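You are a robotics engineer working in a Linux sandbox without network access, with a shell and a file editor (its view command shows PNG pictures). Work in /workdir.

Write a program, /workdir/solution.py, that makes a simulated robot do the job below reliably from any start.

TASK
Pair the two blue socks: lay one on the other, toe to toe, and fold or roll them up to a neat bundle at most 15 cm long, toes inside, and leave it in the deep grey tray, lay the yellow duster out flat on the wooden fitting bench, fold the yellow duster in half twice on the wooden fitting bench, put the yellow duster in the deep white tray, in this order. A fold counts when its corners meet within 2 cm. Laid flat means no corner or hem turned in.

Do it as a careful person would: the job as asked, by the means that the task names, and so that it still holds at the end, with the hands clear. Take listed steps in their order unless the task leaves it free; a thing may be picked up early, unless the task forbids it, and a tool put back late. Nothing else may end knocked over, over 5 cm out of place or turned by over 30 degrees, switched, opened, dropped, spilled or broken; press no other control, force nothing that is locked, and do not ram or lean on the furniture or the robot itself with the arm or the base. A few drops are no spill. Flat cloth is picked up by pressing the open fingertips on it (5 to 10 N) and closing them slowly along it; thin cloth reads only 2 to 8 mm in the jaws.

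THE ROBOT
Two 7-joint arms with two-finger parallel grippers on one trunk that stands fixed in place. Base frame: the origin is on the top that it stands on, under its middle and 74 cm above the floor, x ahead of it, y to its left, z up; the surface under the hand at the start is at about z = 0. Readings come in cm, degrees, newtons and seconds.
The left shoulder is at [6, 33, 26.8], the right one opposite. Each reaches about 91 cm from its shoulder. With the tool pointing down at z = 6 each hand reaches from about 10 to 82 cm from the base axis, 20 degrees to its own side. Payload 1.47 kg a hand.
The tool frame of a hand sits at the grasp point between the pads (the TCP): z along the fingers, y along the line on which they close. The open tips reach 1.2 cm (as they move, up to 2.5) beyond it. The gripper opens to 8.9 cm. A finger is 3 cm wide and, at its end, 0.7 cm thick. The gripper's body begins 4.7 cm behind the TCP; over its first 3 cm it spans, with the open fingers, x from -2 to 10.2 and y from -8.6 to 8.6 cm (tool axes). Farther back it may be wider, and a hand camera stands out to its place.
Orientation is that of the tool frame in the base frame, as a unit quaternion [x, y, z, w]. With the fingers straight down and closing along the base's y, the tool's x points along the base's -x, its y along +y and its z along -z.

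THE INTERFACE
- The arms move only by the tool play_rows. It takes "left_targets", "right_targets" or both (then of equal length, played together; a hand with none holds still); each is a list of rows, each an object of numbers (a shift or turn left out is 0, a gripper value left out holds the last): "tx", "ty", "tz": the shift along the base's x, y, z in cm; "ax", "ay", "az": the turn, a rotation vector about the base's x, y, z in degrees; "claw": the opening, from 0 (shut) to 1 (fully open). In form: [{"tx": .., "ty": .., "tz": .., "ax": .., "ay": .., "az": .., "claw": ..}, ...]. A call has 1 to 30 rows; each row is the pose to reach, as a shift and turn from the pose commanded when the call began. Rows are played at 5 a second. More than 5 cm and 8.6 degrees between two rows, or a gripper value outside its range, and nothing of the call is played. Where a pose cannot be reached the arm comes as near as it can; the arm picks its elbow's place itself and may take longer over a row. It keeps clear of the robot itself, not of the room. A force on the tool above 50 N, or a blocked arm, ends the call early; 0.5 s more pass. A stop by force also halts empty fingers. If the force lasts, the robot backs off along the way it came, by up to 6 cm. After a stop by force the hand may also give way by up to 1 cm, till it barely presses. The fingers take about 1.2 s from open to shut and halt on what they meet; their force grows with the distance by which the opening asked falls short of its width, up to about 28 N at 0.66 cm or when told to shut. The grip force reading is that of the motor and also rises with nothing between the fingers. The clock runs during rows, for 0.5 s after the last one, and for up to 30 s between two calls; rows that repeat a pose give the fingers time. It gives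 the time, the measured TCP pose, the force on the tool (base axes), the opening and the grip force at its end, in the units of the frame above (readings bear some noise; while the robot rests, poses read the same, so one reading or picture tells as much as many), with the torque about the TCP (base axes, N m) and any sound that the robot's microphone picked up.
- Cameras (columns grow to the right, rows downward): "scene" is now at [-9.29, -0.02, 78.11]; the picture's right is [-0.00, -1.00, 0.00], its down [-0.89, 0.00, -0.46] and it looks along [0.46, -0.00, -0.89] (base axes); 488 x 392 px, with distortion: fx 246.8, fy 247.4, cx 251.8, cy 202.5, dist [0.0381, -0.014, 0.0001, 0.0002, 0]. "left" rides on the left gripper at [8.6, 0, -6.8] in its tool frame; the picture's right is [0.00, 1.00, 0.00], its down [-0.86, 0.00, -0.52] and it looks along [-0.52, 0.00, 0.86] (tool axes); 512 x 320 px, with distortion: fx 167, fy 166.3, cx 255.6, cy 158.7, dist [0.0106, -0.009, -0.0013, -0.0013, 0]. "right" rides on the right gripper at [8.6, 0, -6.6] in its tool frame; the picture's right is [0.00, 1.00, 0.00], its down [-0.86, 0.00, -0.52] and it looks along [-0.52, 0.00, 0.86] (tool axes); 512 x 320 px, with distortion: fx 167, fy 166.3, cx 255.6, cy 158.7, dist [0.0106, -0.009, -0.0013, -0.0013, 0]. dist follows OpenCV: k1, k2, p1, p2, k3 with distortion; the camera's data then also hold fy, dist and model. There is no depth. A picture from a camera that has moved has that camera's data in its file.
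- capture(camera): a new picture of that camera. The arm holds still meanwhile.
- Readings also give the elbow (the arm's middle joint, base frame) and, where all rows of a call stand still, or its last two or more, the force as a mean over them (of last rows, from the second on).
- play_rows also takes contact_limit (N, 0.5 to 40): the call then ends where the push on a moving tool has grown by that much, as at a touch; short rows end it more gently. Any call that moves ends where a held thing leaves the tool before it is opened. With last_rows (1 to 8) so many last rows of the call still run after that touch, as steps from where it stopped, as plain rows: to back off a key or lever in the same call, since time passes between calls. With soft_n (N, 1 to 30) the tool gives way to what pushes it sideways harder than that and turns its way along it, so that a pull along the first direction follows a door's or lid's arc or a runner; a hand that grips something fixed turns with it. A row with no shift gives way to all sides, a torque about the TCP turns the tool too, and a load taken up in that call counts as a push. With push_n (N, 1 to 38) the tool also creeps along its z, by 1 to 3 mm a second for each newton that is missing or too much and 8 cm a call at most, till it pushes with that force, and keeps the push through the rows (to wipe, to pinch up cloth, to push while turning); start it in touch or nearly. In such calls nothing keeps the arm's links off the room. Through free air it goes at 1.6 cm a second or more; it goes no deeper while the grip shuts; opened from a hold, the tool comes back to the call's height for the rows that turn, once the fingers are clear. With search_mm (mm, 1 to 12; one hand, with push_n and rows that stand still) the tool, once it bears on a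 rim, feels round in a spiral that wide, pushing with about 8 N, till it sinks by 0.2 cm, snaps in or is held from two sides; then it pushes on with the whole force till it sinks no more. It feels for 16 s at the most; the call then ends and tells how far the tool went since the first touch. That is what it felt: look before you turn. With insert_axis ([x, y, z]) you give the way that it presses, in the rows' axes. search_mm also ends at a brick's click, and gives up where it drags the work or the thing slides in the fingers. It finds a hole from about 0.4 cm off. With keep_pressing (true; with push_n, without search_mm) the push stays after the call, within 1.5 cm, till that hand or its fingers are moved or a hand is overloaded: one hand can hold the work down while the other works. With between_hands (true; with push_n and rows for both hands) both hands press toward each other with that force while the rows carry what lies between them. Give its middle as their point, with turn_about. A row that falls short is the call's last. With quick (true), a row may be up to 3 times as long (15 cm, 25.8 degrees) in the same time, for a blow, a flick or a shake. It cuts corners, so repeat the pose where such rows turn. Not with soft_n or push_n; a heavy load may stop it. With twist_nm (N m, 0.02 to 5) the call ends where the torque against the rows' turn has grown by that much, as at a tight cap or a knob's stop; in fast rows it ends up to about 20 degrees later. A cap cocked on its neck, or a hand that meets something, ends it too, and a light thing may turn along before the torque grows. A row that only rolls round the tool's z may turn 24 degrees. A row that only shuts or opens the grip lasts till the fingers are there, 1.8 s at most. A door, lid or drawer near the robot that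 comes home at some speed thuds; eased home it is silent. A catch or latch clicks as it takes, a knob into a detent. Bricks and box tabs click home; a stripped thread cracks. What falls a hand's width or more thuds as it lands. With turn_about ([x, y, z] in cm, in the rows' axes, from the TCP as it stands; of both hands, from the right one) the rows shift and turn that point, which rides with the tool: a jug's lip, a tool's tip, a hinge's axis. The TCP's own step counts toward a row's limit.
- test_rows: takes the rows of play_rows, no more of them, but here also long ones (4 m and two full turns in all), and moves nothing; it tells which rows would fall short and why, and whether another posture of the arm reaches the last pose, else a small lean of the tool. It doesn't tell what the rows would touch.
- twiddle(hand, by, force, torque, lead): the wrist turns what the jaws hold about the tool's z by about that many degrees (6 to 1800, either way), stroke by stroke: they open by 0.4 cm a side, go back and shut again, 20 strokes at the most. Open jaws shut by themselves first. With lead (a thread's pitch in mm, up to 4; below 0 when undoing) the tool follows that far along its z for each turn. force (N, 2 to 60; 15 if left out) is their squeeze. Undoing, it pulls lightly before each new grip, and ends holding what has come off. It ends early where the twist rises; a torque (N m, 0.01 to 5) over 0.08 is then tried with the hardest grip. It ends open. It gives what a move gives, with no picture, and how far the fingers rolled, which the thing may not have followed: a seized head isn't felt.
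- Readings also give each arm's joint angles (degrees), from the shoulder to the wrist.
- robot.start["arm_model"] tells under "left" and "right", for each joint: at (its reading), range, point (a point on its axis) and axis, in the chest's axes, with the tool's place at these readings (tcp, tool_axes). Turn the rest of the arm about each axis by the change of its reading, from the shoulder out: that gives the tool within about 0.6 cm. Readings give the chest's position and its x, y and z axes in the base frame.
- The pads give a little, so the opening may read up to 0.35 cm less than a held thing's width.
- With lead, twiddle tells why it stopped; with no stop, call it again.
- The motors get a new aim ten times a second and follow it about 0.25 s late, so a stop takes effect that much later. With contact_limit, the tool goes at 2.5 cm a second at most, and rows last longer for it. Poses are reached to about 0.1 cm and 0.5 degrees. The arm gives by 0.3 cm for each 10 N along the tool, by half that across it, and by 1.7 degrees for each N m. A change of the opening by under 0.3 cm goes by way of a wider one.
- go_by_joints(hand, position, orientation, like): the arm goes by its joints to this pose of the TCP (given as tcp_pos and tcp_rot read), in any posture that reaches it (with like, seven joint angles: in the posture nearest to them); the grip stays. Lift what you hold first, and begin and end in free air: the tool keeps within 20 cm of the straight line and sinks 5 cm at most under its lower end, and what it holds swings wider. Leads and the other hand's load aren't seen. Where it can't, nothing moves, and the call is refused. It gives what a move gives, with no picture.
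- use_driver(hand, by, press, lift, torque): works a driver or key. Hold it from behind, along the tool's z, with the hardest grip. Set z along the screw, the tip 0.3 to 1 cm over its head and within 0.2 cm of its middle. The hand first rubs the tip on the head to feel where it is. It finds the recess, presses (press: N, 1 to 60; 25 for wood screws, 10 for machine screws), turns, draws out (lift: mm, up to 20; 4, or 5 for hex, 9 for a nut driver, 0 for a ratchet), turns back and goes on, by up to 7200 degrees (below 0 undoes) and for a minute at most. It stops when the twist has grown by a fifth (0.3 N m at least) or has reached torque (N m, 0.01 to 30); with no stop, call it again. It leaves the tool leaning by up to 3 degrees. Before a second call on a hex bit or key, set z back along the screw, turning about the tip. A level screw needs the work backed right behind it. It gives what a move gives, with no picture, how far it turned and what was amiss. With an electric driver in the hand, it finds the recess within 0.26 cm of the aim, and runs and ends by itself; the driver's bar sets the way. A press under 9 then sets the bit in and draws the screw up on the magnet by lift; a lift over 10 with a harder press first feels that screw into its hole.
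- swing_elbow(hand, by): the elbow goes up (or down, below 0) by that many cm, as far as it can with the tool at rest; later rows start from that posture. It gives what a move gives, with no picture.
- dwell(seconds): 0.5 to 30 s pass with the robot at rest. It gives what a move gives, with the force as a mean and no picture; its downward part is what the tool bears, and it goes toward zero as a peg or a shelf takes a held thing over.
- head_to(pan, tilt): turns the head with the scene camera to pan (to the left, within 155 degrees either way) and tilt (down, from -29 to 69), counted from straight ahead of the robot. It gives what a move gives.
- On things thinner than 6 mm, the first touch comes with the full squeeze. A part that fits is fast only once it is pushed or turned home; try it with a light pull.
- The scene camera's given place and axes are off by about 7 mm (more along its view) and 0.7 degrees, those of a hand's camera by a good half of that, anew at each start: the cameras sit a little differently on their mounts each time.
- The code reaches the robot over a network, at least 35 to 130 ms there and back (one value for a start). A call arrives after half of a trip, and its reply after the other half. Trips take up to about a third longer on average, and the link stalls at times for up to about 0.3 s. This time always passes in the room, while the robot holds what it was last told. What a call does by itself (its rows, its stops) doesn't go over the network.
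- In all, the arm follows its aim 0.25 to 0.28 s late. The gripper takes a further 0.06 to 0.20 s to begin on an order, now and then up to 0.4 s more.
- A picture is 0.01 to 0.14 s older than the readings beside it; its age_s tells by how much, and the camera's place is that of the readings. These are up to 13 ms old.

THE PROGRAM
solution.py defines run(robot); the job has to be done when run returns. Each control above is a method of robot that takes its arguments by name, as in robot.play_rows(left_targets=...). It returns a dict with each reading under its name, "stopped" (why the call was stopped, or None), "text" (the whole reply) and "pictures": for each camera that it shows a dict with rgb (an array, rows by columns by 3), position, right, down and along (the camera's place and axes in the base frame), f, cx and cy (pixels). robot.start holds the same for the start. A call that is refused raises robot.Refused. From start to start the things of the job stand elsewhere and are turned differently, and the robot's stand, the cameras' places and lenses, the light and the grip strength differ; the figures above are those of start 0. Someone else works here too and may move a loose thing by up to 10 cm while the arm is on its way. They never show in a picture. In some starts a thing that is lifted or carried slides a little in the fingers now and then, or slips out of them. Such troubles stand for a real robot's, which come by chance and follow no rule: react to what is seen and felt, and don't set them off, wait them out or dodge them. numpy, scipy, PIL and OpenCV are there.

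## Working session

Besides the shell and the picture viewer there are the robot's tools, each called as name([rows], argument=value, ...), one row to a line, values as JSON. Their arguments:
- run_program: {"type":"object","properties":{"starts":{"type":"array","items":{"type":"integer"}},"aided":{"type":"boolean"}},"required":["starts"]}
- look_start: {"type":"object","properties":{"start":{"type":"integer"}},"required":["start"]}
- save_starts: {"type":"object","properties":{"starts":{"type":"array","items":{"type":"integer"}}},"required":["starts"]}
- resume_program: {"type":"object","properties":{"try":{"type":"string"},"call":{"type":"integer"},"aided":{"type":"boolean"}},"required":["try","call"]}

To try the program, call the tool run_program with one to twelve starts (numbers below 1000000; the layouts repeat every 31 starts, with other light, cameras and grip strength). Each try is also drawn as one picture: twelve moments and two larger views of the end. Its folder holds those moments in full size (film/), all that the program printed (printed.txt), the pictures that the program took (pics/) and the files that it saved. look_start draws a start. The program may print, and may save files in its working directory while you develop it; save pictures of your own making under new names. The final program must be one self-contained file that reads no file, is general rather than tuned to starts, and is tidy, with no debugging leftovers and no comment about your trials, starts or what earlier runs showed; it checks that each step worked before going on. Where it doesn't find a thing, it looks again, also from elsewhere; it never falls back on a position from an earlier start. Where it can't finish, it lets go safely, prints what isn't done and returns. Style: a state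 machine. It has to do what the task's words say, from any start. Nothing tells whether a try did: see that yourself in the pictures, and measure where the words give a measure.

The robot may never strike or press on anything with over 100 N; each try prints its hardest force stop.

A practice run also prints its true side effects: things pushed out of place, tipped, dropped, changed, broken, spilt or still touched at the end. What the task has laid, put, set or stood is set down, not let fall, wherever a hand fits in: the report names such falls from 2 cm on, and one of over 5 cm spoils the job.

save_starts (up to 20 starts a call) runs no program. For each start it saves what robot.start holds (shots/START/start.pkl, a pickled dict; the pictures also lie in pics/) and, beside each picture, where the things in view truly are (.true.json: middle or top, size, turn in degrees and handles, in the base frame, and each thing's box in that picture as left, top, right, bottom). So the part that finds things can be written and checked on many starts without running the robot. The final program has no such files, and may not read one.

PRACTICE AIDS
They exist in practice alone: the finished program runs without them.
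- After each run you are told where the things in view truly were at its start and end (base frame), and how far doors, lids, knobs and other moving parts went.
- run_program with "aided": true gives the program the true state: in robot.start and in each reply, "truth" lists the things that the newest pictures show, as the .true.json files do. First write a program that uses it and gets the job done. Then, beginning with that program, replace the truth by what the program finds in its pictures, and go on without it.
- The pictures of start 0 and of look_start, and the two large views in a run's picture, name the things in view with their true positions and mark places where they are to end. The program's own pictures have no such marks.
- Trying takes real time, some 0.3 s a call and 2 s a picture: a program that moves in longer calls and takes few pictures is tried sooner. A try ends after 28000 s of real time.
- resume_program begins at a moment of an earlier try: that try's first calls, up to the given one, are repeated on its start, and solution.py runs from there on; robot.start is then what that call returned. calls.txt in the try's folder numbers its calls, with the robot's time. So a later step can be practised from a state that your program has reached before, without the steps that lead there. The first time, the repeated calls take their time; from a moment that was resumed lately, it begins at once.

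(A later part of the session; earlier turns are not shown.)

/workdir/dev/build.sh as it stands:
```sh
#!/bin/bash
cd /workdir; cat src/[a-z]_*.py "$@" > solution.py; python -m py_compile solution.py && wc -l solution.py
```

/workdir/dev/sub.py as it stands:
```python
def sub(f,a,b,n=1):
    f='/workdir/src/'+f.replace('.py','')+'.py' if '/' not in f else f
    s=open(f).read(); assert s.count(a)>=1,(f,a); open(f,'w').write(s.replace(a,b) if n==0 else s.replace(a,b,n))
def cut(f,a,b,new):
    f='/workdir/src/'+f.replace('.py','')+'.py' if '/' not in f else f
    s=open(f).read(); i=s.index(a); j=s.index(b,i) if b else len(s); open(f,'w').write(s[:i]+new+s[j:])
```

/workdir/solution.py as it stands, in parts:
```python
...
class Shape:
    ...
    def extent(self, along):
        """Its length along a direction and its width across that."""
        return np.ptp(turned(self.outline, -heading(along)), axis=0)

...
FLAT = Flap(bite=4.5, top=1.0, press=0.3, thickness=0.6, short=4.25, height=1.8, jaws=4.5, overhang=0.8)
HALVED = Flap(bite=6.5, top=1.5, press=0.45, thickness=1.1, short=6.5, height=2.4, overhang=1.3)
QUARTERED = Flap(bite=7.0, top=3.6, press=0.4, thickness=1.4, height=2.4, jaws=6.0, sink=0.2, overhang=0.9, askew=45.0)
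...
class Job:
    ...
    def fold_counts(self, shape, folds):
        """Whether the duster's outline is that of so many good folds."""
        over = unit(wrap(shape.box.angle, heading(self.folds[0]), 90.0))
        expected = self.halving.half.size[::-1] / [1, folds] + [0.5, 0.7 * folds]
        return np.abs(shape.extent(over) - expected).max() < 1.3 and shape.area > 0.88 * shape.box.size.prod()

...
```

```bash
cd /workdir; cat src/b_vision.py
```

```text
# --------------------------------------------------------------------------------------------
# Pictures
# --------------------------------------------------------------------------------------------

BENCH_SIZE = np.array([134.0, 78.0])
WOOD = np.array([1.21, 1.0, 0.733])     # the bench's red, green and blue in neutral light


class Grid:
    """A square raster on a level plane; rows run along x and columns along y."""

    def __init__(self, centre, half, cell):
        self.cell = cell
        self.origin = np.asarray(centre, float) - half
        steps = np.arange(int(2 * half / cell) + 1) * cell
        self.points = np.stack(np.meshgrid(self.origin[0] + steps, self.origin[1] + steps, indexing="ij"), -1)

    def sample(self, values, xy, outside=0.0):
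        index = np.moveaxis((np.asarray(xy, float) - self.origin) / self.cell, -1, 0)
        flat = ndimage.map_coordinates(values.astype(np.float32), index.reshape(2, -1), order=1, cval=outside)
        return flat.reshape(index.shape[1:])

    def blobs(self, mask, least_area):
        """The connected parts of a mask, largest first."""
        labels, count = ndimage.label(mask)
        areas = np.bincount(labels.ravel(), minlength=count + 1)[1:] * self.cell ** 2
        return [labels == i + 1 for i in np.argsort(-areas) if areas[i] >= least_area]

    def outline(self, mask, spacing):
        """Evenly spaced points anticlockwise round a blob."""
        contours = cv2.findContours(mask.astype(np.uint8), cv2.RETR_EXTERNAL, cv2.CHAIN_APPROX_NONE)[0]
        points = self.origin + max(contours, key=len)[:, 0, ::-1] * self.cell
        points = ndimage.gaussian_filter1d(points, 1.2, axis=0, mode="wrap")
        if cross(points, np.roll(points, -1, axis=0)).sum() < 0:
            points = points[::-1]
        loop = np.vstack([points, points[:1]])
        run = np.r_[0.0, np.cumsum(norm(np.diff(loop, axis=0)))]
        marks = np.linspace(0, run[-1], max(int(run[-1] / spacing), 8), endpoint=False)
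        return np.stack([np.interp(marks, run, loop[:, k]) for k in range(2)], -1)


class View:
    """One picture with the place of its camera."""

    def __init__(self, picture):
        self.rgb = np.asarray(picture["rgb"], np.float32)
        self.position = np.array(picture["position"], float)
        self.axes = np.array([picture["right"], picture["down"], picture["along"]], float)
        self.focal = np.array([picture["f"], picture.get("fy", picture["f"])], float)
        self.middle = np.array([picture["cx"], picture["cy"]], float)
        self.lens = np.array(picture.get("dist", np.zeros(5)), float)
        self.blocked = np.zeros(self.rgb.shape[:2], bool)

    def project(self, points):
        local = (np.asarray(points, float) - self.position) @ self.axes.T
        depth = np.maximum(local[..., 2], 1e-3)
        x, y = local[..., 0] / depth, local[..., 1] / depth
        k1, k2, p1, p2, k3 = self.lens
        r2 = np.minimum(x * x + y * y, 4.5)
        gain = 1 + r2 * (k1 + r2 * (k2 + r2 * k3))
        bent = np.stack([x * gain + 2 * p1 * x * y + p2 * (r2 + 2 * x * x),
                         y * gain + p1 * (r2 + 2 * y * y) + 2 * p2 * x * y], -1)
        return np.where(local[..., 2:] > 0.5, np.clip(bent * self.focal + self.middle, -1e4, 1e4), -1e4)

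    def from_above(self, grid, z):
        """The colours of a level plane as seen from above, and where that plane is in view."""
        points = np.dstack([grid.points, np.full(grid.points.shape[:2], z)])
        pixels = self.project(points).astype(np.float32)
        colours = cv2.remap(cv2.GaussianBlur(self.rgb, (0, 0), 0.6), pixels, None, cv2.INTER_LINEAR)
        seen = cv2.remap((~self.blocked).astype(np.float32), pixels, None, cv2.INTER_LINEAR) > 0.99
        return colours + 4.0, seen

    def balance(self, bench):
        """Takes the colour cast out of the picture, judged by the bench's wood."""
        grid = Grid(bench.centre, 80.0, 1.0)
        colours, seen = self.from_above(grid, 0.0)
        tint = colours / colours[..., 1:2] / WOOD
        wood = seen & (bench.distance(grid.points) < -2.0) & (np.abs(np.log(tint)) < [0.13, 1.0, 0.2]).all(axis=-1)
        if wood.sum() > 100:
            self.rgb = ((self.rgb + 4.0) / np.median(tint[wood], axis=0) - 4.0).astype(np.float32)

    def block(self, balls):
        """Marks the parts of the picture that balls cover."""
        canvas = self.blocked.astype(np.uint8)
        for centre, radius in zip(balls.centres, balls.radii):
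            ray = direction(centre - self.position)
            side = direction(np.cross(ray, self.axes[1]))
            pixels = self.project(centre + 1.05 * radius * unit(np.arange(0.0, 360.0, 30.0)) @ [side, np.cross(ray, side)])
            if pixels.min() > -1e4:
                cv2.fillConvexPoly(canvas, cv2.convexHull(pixels.round().astype(np.int32)), 1)
        self.blocked = canvas > 0

    def block_fingers(self, tcp, rotation, opening):
        """Marks the parts of a hand camera's picture that its own gripper covers."""
        canvas = np.zeros(self.blocked.shape, np.uint8)
        end = finger_length(opening)
        for side in (-1, 1):
            corners = [[x, side * (opening / 2 + y), z] for x in (-1.7, 1.7)
                       for y, z in ((-0.15, end + 0.15), (1.1, end + 0.15), (-0.3, -4.7), (4.4, -4.7), (2.0, end - 2.5))]
            pixels = self.project(tcp + rotation.apply(corners))
            cv2.fillConvexPoly(canvas, cv2.convexHull(pixels.round().astype(np.int32)), 1)
        canvas[int(self.project(tcp + rotation.apply([2.0, 0.0, -4.4]))[1]):] = 1
        self.blocked = canvas > 0

    def mount_error(self, tcp, rotation, opening):
        """How far a hand camera sits from its given place, in tool axes, judged by where its open
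        fingertips appear. None if they do not stand out from what is behind them."""
        def expected(error):
            marks = []
            for side in (-1, 1):
                near = self.project(tcp + rotation.apply([1.43, side * (opening / 2 + 0.49), finger_length(opening)] - error))
                far = self.project(tcp + rotation.apply([-1.0, side * opening / 2, finger_length(opening)] - error))
                marks += [near[0], near[1], far[0]]
            return np.array(marks)

        found = []
        for side, (u, v, _) in zip((-1, 1), expected(np.zeros(3)).round().astype(int).reshape(2, 3)):
            window = cv2.GaussianBlur(self.rgb[v - 16:v + 44, u - 28:u + 28].max(axis=2), (0, 0), 0.6)
            window = cv2.resize(window, None, fx=4, fy=4, interpolation=cv2.INTER_CUBIC)
            dark, light = np.percentile(window, [12, 60])
            labels, _ = ndimage.label(window < (dark + light) / 2)
            if light < 1.6 * dark or not labels[-1].any():
                return None
            rows, columns = np.nonzero(labels == np.bincount(labels[-1])[1:].argmax() + 1)
            innermost = columns.max() + 1 if side < 0 else columns.min()
            found += [(columns[rows < rows.min() + 10].mean() + 0.5) / 4 + u - 28.5,
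                      rows.min() / 4 + v - 16.5, innermost / 4 + u - 28.5]
        fit = least_squares(lambda error: expected(error) - found, np.zeros(3))
        return fit.x if np.abs(fit.fun).max() < 1.5 and norm(fit.x) < 2.0 else None


def is_yellow(colours):
    red, green, blue = np.moveaxis(colours, -1, 0)
    fair = (green > 1.9 * blue) & (red < 1.55 * green) & (red > green) & (red > 35)
    return ndimage.binary_propagation(fair & (green > 2.25 * blue), mask=fair)


def is_blue(colours):
    red, green, blue = np.moveaxis(colours, -1, 0)
    sure = (blue > 1.42 * red) & (blue > 1.17 * green) & (blue > 30)
    sure = ndimage.binary_opening(sure, iterations=2)
    return ndimage.binary_dilation(sure, iterations=4, mask=blue > red)


@dataclass
class Corner:
    """A corner of an outline."""
    xy: np.ndarray
    inward: np.ndarray      # along its bisector
    angle: float
    legs: tuple             # how far the outline runs straight before and after it
    blunt: float            # how far the outline stays from the point
    index: int

    def quality(self):
        """Near 1 for a sharp right angle with straight sides, as a cloth's own corner has."""
        sides = np.clip(np.array(self.legs) / 6.0, 0.0, 1.0) ** 0.7
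        return float(np.exp(-((self.angle - 88) / 20) ** 2 - (max(self.blunt - 0.3, 0.0) / 0.45) ** 2) * sides.prod())


class Shape:
    """A patch of cloth as seen from above."""
    SPACING = 0.2           # of the outline's points
    SPAN = 9                # points to either side over which an angle is taken

    def __init__(self, grid, mask, seen):
        self.grid, self.mask, self.seen = grid, ndimage.binary_fill_holes(mask), seen
        self.points = grid.points[self.mask]
        self.area = len(self.points) * grid.cell ** 2
        self.centre = self.points.mean(axis=0)
        self.outline = grid.outline(self.mask, self.SPACING)
        self.unseen = grid.sample(ndimage.binary_erosion(seen, iterations=3), self.outline) < 0.5
        self.whole = not self.unseen.any()
        self.box = Box.around(self.outline)

    def cut_at_notches(self):
        """The patches that it falls into when it is cut between its two sharpest notches."""
        angles = self.angles()
        notches = np.nonzero(angles == ndimage.maximum_filter1d(angles, 25, mode="wrap"))[0]
        ends = self.outline[notches[np.argsort(-angles[notches])[:2]]]
        ends = (ends + 0.5 * direction(ends - ends.mean(axis=0)) - self.grid.origin) / self.grid.cell
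        mask = cv2.line(self.mask.astype(np.uint8), *map(tuple, ends[[0, -1], ::-1].round().astype(int).tolist()), 0, 2)
        return [Shape(self.grid, blob, self.seen) for blob in self.grid.blobs(mask > 0, 25.0)]

    def distance(self, xy):
        """How far points are outside it; below zero inside."""
        cells = ndimage.distance_transform_edt(~self.mask) - ndimage.distance_transform_edt(self.mask)
        return self.grid.sample(cells * self.grid.cell, xy, outside=50.0)

    def end(self, outward, start=None):
        """Where the outline crosses the line that leads outward from a point, or from the middle."""
        start = self.centre if start is None else start
        along, across = turned(self.points - start, -heading(outward)).T
        return start + outward * along[np.abs(across) < 1.5].max()

    def tip(self, one, other):
        """Where its outermost edges meet at the corner that lies in two directions at right angles."""
        axes = np.array([one, other])
        inside = ((self.outline @ axes.T).max(axis=0) - 3.0) @ axes
        return self.end(one, inside) + self.end(other, inside) - inside

    def extent(self, along):
        """Its length along a direction and its width across that."""
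        return np.ptp(turned(self.outline, -heading(along)), axis=0)

    def arc(self, index, start, end):
        """The outline from start to end cm after the point with this index."""
        first, last = round(start / self.SPACING), round(end / self.SPACING)
        step = 1 if last >= first else -1
        return self.outline[(index + np.arange(first, last + step, step)) % len(self.outline)]

    def straight_run(self, index, sign):
        length = 2.0
        while length < 40:
            points = self.arc(index, sign * 0.7, sign * (length + 0.5))
            middle, along = fit_line(points)
            if np.abs(cross(points - middle, along)).max() > 0.2 + 0.01 * length:
                break
            length += 0.5
        return length

    def angles(self):
        """The inner angle at each point of the outline."""
        before, after = (np.roll(self.outline, shift, axis=0) - self.outline for shift in (self.SPAN, -self.SPAN))
        return (heading(before) - heading(after)) % 360

    def corners(self, widest=150.0):
        angles, span = self.angles(), self.SPAN
        sharpest = angles == ndimage.minimum_filter1d(angles, 2 * span + 1, mode="wrap")
        hidden = ndimage.maximum_filter1d(self.unseen.astype(int), 2 * span + 1, mode="wrap") > 0
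        found = []
        for i in np.nonzero(sharpest & (angles < widest) & ~hidden)[0]:
            legs = [self.straight_run(i, sign) for sign in (-1, 1)]
            back, ahead = (fit_line(self.arc(i, sign * 0.7, sign * min(max(leg - 0.5, 2.0), 4.5)))
                           for sign, leg in zip((-1, 1), legs))
            point = meet(back, ahead)
            blunt = float(norm(self.arc(i, -1.5, 1.5) - point).min())
            found.append(Corner(point if blunt < 0.7 else self.outline[i], direction(back[1] + ahead[1]),
                                (heading(back[1]) - heading(ahead[1])) % 360, tuple(legs), blunt, int(i)))
        return found


def cloth_in(view, colour, around, z=0.3, half=34.0, least_area=25.0):
    """The patches of a colour within a square on the bench, largest first."""
    grid = Grid(around, half, 0.1)
    colours, seen = view.from_above(grid, z)
    return [Shape(grid, blob, seen) for blob in grid.blobs(colour(colours) & seen, least_area)]


def shift_since(shape, view, colour, near):
    """How far a shape's outline round a point is out in a newer picture; None if it is not there."""
    grid = Grid(near, 9.0, 0.1)
    colours, seen = view.from_above(grid, 0.3)
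    mask = ndimage.binary_opening(colour(colours) & seen, iterations=2)
    distance = ndimage.distance_transform_edt(~(mask & ndimage.binary_dilation(seen & ~mask))) * grid.cell
    points = shape.outline[norm(shape.outline - near) < norm(shape.outline - near).min() + 3.5]
    points = points[grid.sample(ndimage.binary_erosion(seen, iterations=6), points) > 0.5]
    if len(points) < 10 or not mask.any():
        return None
    shifts = Grid(np.zeros(2), 1.5, 0.1).points.reshape(-1, 2)
    misfit = np.minimum(grid.sample(distance, points + shifts[:, None], 1.0), 1.0).mean(axis=1)
    best = (misfit + 0.06 * norm(shifts)).argmin()
    return shifts[best] if misfit[best] < 0.5 else None


def square_corners(shape):
    """The corners, in order, of a patch that has four square corners and straight sides; else None."""
    corners = sorted(sorted(shape.corners(), key=Corner.quality)[-4:], key=lambda corner: corner.index)
    if not shape.whole or len(corners) < 4 or min(corner.quality() for corner in corners) < 0.45:
        return None
    points = np.array([corner.xy for corner in corners])
    sides = np.roll(points, -1, axis=0) - points
    dents = cross(direction(sides)[:, None], shape.outline - points[:, None]).min(axis=0)
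    return corners if np.abs(dents).max() < 1.3 else None


class Sock:
    """The middle line of a sock, or of two that lie on each other: from the toe by the bend to the cuff."""

    def __init__(self, shape, toward_cuff=None):
        self.shape, box = shape, shape.box
        along, across = box.local(shape.points).T
        marks = np.linspace(-1, 1, 15) * max(box.size[0] / 2 - 5.0, 1.0)
        slices = [across[np.abs(along - mark) < 0.5] for mark in marks]
        line = box.centre + turned(np.c_[marks, [piece.mean() for piece in slices]], box.angle)
        halves = fit_line(line[5::-1]), fit_line(line[-6:])
        self.bend = meet(*halves) if abs(cross(halves[0][1], halves[1][1])) > 0.4 else line[7]
        ends = []
        for _, outward in halves:
            out = (shape.points - self.bend) @ outward
            blunt = np.sum(out > out.max() - 2.5) if toward_cuff is None else outward @ toward_cuff
            ends.append((blunt, outward, self.bend + outward * out.max()))
        (_, self.foot, self.toe), (_, self.leg, self.cuff) = sorted(ends, key=lambda end: end[0])
        self.chord = direction(self.cuff - self.toe)
        self.heel_side = np.sign(cross(self.chord, self.bend - self.toe))      # 1 on the chord's left
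        self.length = norm(self.toe - self.bend) + norm(self.cuff - self.bend)
        self.width = max(np.ptp(piece) for piece in slices)

    def on_foot(self, back, aside):
        """The point that lies so far back from the toe, and so far from the middle line toward the sole."""
        return self.toe - self.foot * back - left_of(self.foot) * self.heel_side * aside


class Surfaces:
    """Where a level plane in a picture shows cloth, wood, or something grey or white."""

    def __init__(self, view, grid, z):
        colours, seen = view.from_above(grid, z)
        self.cloth = ndimage.binary_dilation(seen & (is_yellow(colours) | is_blue(colours)), iterations=round(1.0 / grid.cell))
        bare = seen & ~self.cloth & (colours.max(axis=-1) > 30)
        self.warmth = np.log(colours[..., 0] / colours[..., 2])
        self.brightness = colours[..., 1]
        self.wood = bare & (self.warmth > max(np.percentile(np.r_[self.warmth[bare], 0.5], 88), 0.45) - 0.3)
        self.plain = bare & ~self.wood


def bench_in(views):
    """The rectangle of the wooden top that the robot stands on, from the head's pictures. It is
    fitted to the wood's edges together with the error in the camera's mounting."""
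    grid = Grid((20.0, 10.0), 115.0, 0.5)
    woods = [ndimage.binary_opening(Surfaces(view, grid, 0.0).wood, iterations=3) for view in views]
    parts = grid.blobs(ndimage.binary_dilation(np.any(woods, axis=0), iterations=4), 3000.0)
    if not parts:
        return None
    rough = Box.around(grid.points[parts[0] & np.any(woods, axis=0)])
    rays = []
    for view, wood in zip(views, woods):
        edge = grid.points[ndimage.binary_dilation(~wood) & wood & ndimage.binary_erosion(view.from_above(grid, 0.0)[1], iterations=3)]
        edge = edge[np.abs(rough.distance(edge)) < 9.0][::3]
        rays.append((np.c_[edge, np.zeros(len(edge))] - view.position) @ view.axes.T)

    def misfit(x, tolerance):
        bench, shift, twist = Box(x[:2], x[2], BENCH_SIZE), x[3:6], Rotation.from_rotvec(x[6:], degrees=True)
        parts = [x[3:] * tolerance * 0.4] * 8
        for view, local in zip(views, rays):
            origin, ray = view.position + shift @ view.axes, twist.apply(local) @ view.axes
            parts.append(bench.distance(origin[:2] - ray[:, :2] * origin[2] / ray[:, 2:]))
        return np.concatenate(parts)

    x = np.r_[rough.centre, rough.angle, np.zeros(6)]
    for tolerance in (4.0, 2.0, 1.0):
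        x = least_squares(misfit, x, loss="arctan", f_scale=tolerance, args=(tolerance,)).x
    return Box(x[:2], x[2], BENCH_SIZE)


def tray_gone(view, tray):
    """Whether a picture shows the bench's wood where a tray should be."""
    grid = Grid(tray.centre, 30.0, 0.4)
    wood = ndimage.binary_opening(Surfaces(view, grid, TRAY_HEIGHT).wood, iterations=2)
    return np.sum(wood & (tray.distance(grid.points) < -1.5)) * grid.cell ** 2 > 12.0


def trays_in(view, bench, around):
    """The trays that a hand's picture shows near a point, each as (how white it is, its rim)."""
    grid = Grid(around, 42.0, 0.4)
    rim, foot = Surfaces(view, grid, TRAY_HEIGHT), Surfaces(view, grid, 0.0)
    on_bench = bench.distance(grid.points) < 1.0
    plain = rim.plain & on_bench & ~foot.wood
    inside = (plain + 0.2 * rim.cloth - 3.0 * rim.wood - 0.7 * foot.wood - 1.0 * ~on_bench).astype(np.float32)
    outside = (rim.wood | foot.wood).astype(np.float32)
    offsets, trays = Grid(np.zeros(2), 18.0, grid.cell).points, []
    for _ in range(2):
        fits = []
        for angle in np.arange(0.0, 90.0, 2.5):
            beyond = Box(np.zeros(2), angle, np.full(2, TRAY_SIDE)).distance(offsets)
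            score = sum(cv2.filter2D(values, -1, part.astype(np.float32), borderType=cv2.BORDER_CONSTANT)
                        for values, part in ((inside, beyond < 0), (outside, (beyond >= 0) & (beyond < 1.6))))
            fits.append((score.max(), Box(grid.points.reshape(-1, 2)[score.argmax()], angle, np.full(2, TRAY_SIDE))))
        tray = max(fits, key=lambda fit: fit[0])[1]
        within = tray.distance(grid.points) < -0.5
        if plain[within].mean() < max(0.5 * (~rim.cloth[within]).mean(), 0.1) or rim.wood[within].mean() > 0.05:
            break
        near, floor = rim.wood & (tray.distance(grid.points) < 12.0), plain & (tray.distance(grid.points) < -2.0 * rim.plain[within].mean())
        brighter = np.percentile(rim.brightness[floor], 70) / np.median(rim.brightness[near])
        warmer = np.median(rim.warmth[floor]) - np.median(rim.warmth[near])
        trays.append(((brighter - 1.28) / 0.2 + (warmer + 0.51) / 0.05, tray))
        inside[within] = -3.0
    return trays
```

```bash
cd /workdir; cat > /tmp/p.py <<'E'
exec(open('/workdir/dev/sub.py').read())
sub('e_job','''        expected = self.halving.half.size[::-1] / [1, folds] + [0.5, 0.7 * folds]
        return np.abs(shape.extent(over) - expected).max() < 1.3 and shape.area > 0.88 * shape.box.size.prod()''',
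'''        expected = self.halving.half.size[::-1] / [1, folds] + [0.5 * folds, 1.5]
        return np.abs(shape.extent(over) - expected).max() < 1.5 and shape.area > 0.86 * shape.box.size.prod()''')
sub('e_job','"""Whether the duster\'s outline is that of so many good folds."""','"""Whether the duster\'s outline is that of so many good folds, whose bulge and skew add a little to it."""')
sub('d_plans','thickness=1.1, short=6.5,','thickness=1.1, short=6.95,')
E
python /tmp/p.py; dev/build.sh; python -m pyflakes solution.py 2>&1 | head; python -c "import solution"; head -30 solution.py; cat dev/t_dry.py | head -30
```

```text
2097 solution.py
python3.13: No module named pyflakes
"""Pairs the blue socks and puts them in the grey tray, then lays out the yellow duster, folds it
twice and puts it in the white tray.

Lengths are in cm and angles in degrees, in the robot's base frame; the bench top is at z = 0.
"""
from collections import Counter
from contextlib import suppress
from dataclasses import dataclass, field, replace
from itertools import chain, permutations, product, repeat

import cv2
import numpy as np
from scipy import ndimage
from scipy.optimize import least_squares
from scipy.spatial.transform import Rotation

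HANDS = ("left", "right")
OTHER = {"left": "right", "right": "left"}
SHOULDER = {"left": np.array([6.0, 33.0, 26.8]), "right": np.array([6.0, -33.0, 26.8])}
OPEN = 8.89                 # widest opening of the jaws
CAMERA_IN_TOOL = np.array([8.6, 0.0, -6.7])
CAMERA_AXES = np.array([[0.0, 1.0, 0.0], [-0.855, 0.0, -0.518], [-0.518, 0.0, 0.855]])     # right, down, along
UPPER_ARM, FOREARM = np.array([29.3, 5.25]), np.array([34.25, -7.75])       # along each one's axis and across it
HAND_LENGTH = 27.2          # from the shut fingertips back to the flange
WRIST_OFFSET = 7.6          # from the flange across to the wrist joint
WRIST_SPAN = (16.5, 63.4)   # usable distances of the wrist joint from the shoulder
JOINT_RANGE = np.array([[-175, -116, -175, -3, -175, -95, -175], [175, 118, 175, 181, 175, 178, 175]])
SHELF_HEIGHT, SHELF_DEPTH = 61.5, 24.0      # of the shelf on the wall behind the bench
ARM_BASE, SHOULDER_BULK, MAST = 8.5, 12.5, 4.0      # radii of an arm's base, of its shoulder and of the head's mast
ROLL_LIMIT = 162.0          # of the last joint, in plans
exec(open('/workdir/dev/fake.py').read())
import time,traceback
shift_since=lambda *a:np.zeros(2); tray_gone=lambda *a:False
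def poly(P):
    g=Grid(P.mean(0),30.,0.1); m=np.zeros(g.points.shape[:2],np.uint8); cv2.fillPoly(m,[((P-g.origin)/0.1).round().astype(np.int32)[:,::-1]],1); return Shape(g,m>0,np.ones_like(m,bool))
def things(l,name):
    out={}
    for k in [l]+[x for x in map(int,os.listdir('/workdir/shots')) if x%31==l and x!=l]:
        for c in('scene','left','right'):
            for t in json.load(open(f'/workdir/shots/{k}/pics/000_{c}.true.json'))['things']:
                if name in t['name']: out[tuple(np.round(np.array(t['centre'][:2])/2))]=np.array(t['own_corners'])[:,:2]
    return list(out.values())
def fit(A,B):
    a,b=A.mean(0),B.mean(0); U,_,V=np.linalg.svd((A-a).T@(B-b)); return lambda P:(P-a)@(U@V)+b
v=pv(views(0,'*inspect_socks0*','028')[0]); S0=cloth_in(v,is_blue,v.position[:2],half=45.); T0=things(0,'sock')[0]; S0=min(S0,key=lambda s:norm(s.centre-T0.mean(0)))
if os.environ.get('SW'): Room.best_swivel=lambda s,h:float(os.environ['SW'])*(h=='right')
_clear=Arms.clear
def clear(A,hand,Q,alone):
    ok=_clear(A,hand,Q,alone); who=sys._getframe(1).f_code.co_name
    if not ok.all() and os.environ.get('V') and (who!='safe_rows' or not ok[0]):
        a=Arm.at_joints(hand,Q); g=A.room.off_walls(a); d=g-np.minimum(A.room.off_walls(A.arm(hand))-.2,-.6); i,b=np.unravel_index(d.argmin(),d.shape); gap=a.gap(A.arm(OTHER[hand]))
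        P=Arm.at_joints(hand,Q[i]).pose(0.)
        print('   ',who,[sys._getframe(k).f_code.co_name for k in range(2,6)][-3:],hand,f'rows{len(Q)} first{ok.argmin()} worst{i} ball{b} {g[i,b]:.1f} nominal{A.room.off_walls(A.room.arm(hand,P))[b]:.1f} other{gap.min():.1f} sw{A.arm(hand).swivel():.0f}>{a.swivel()[i]:.0f}',A.joints(hand)[:4].round(),Q[i,:4].round(),P.xy.round(),round(P.z),P.lean.round(),"O",A.pose(OTHER[hand]).xy.round(),A.joints(OTHER[hand]).round(),A.room.arm(hand,P).gap(A.room.idle[OTHER[hand]]).round(1),round(A.pose(hand).roll(hand)))
    return ok
Arms.clear=clear
_se=Arms.set_elbow
def se(A,h,w): n=A.robot.swings; _se(A,h,w); A.robot.elbows=getattr(A.robot,'elbows',0)+A.robot.swings-n
Arms.set_elbow=se
_feel=Arms.feel
def feel(A,goals,step,force):
```

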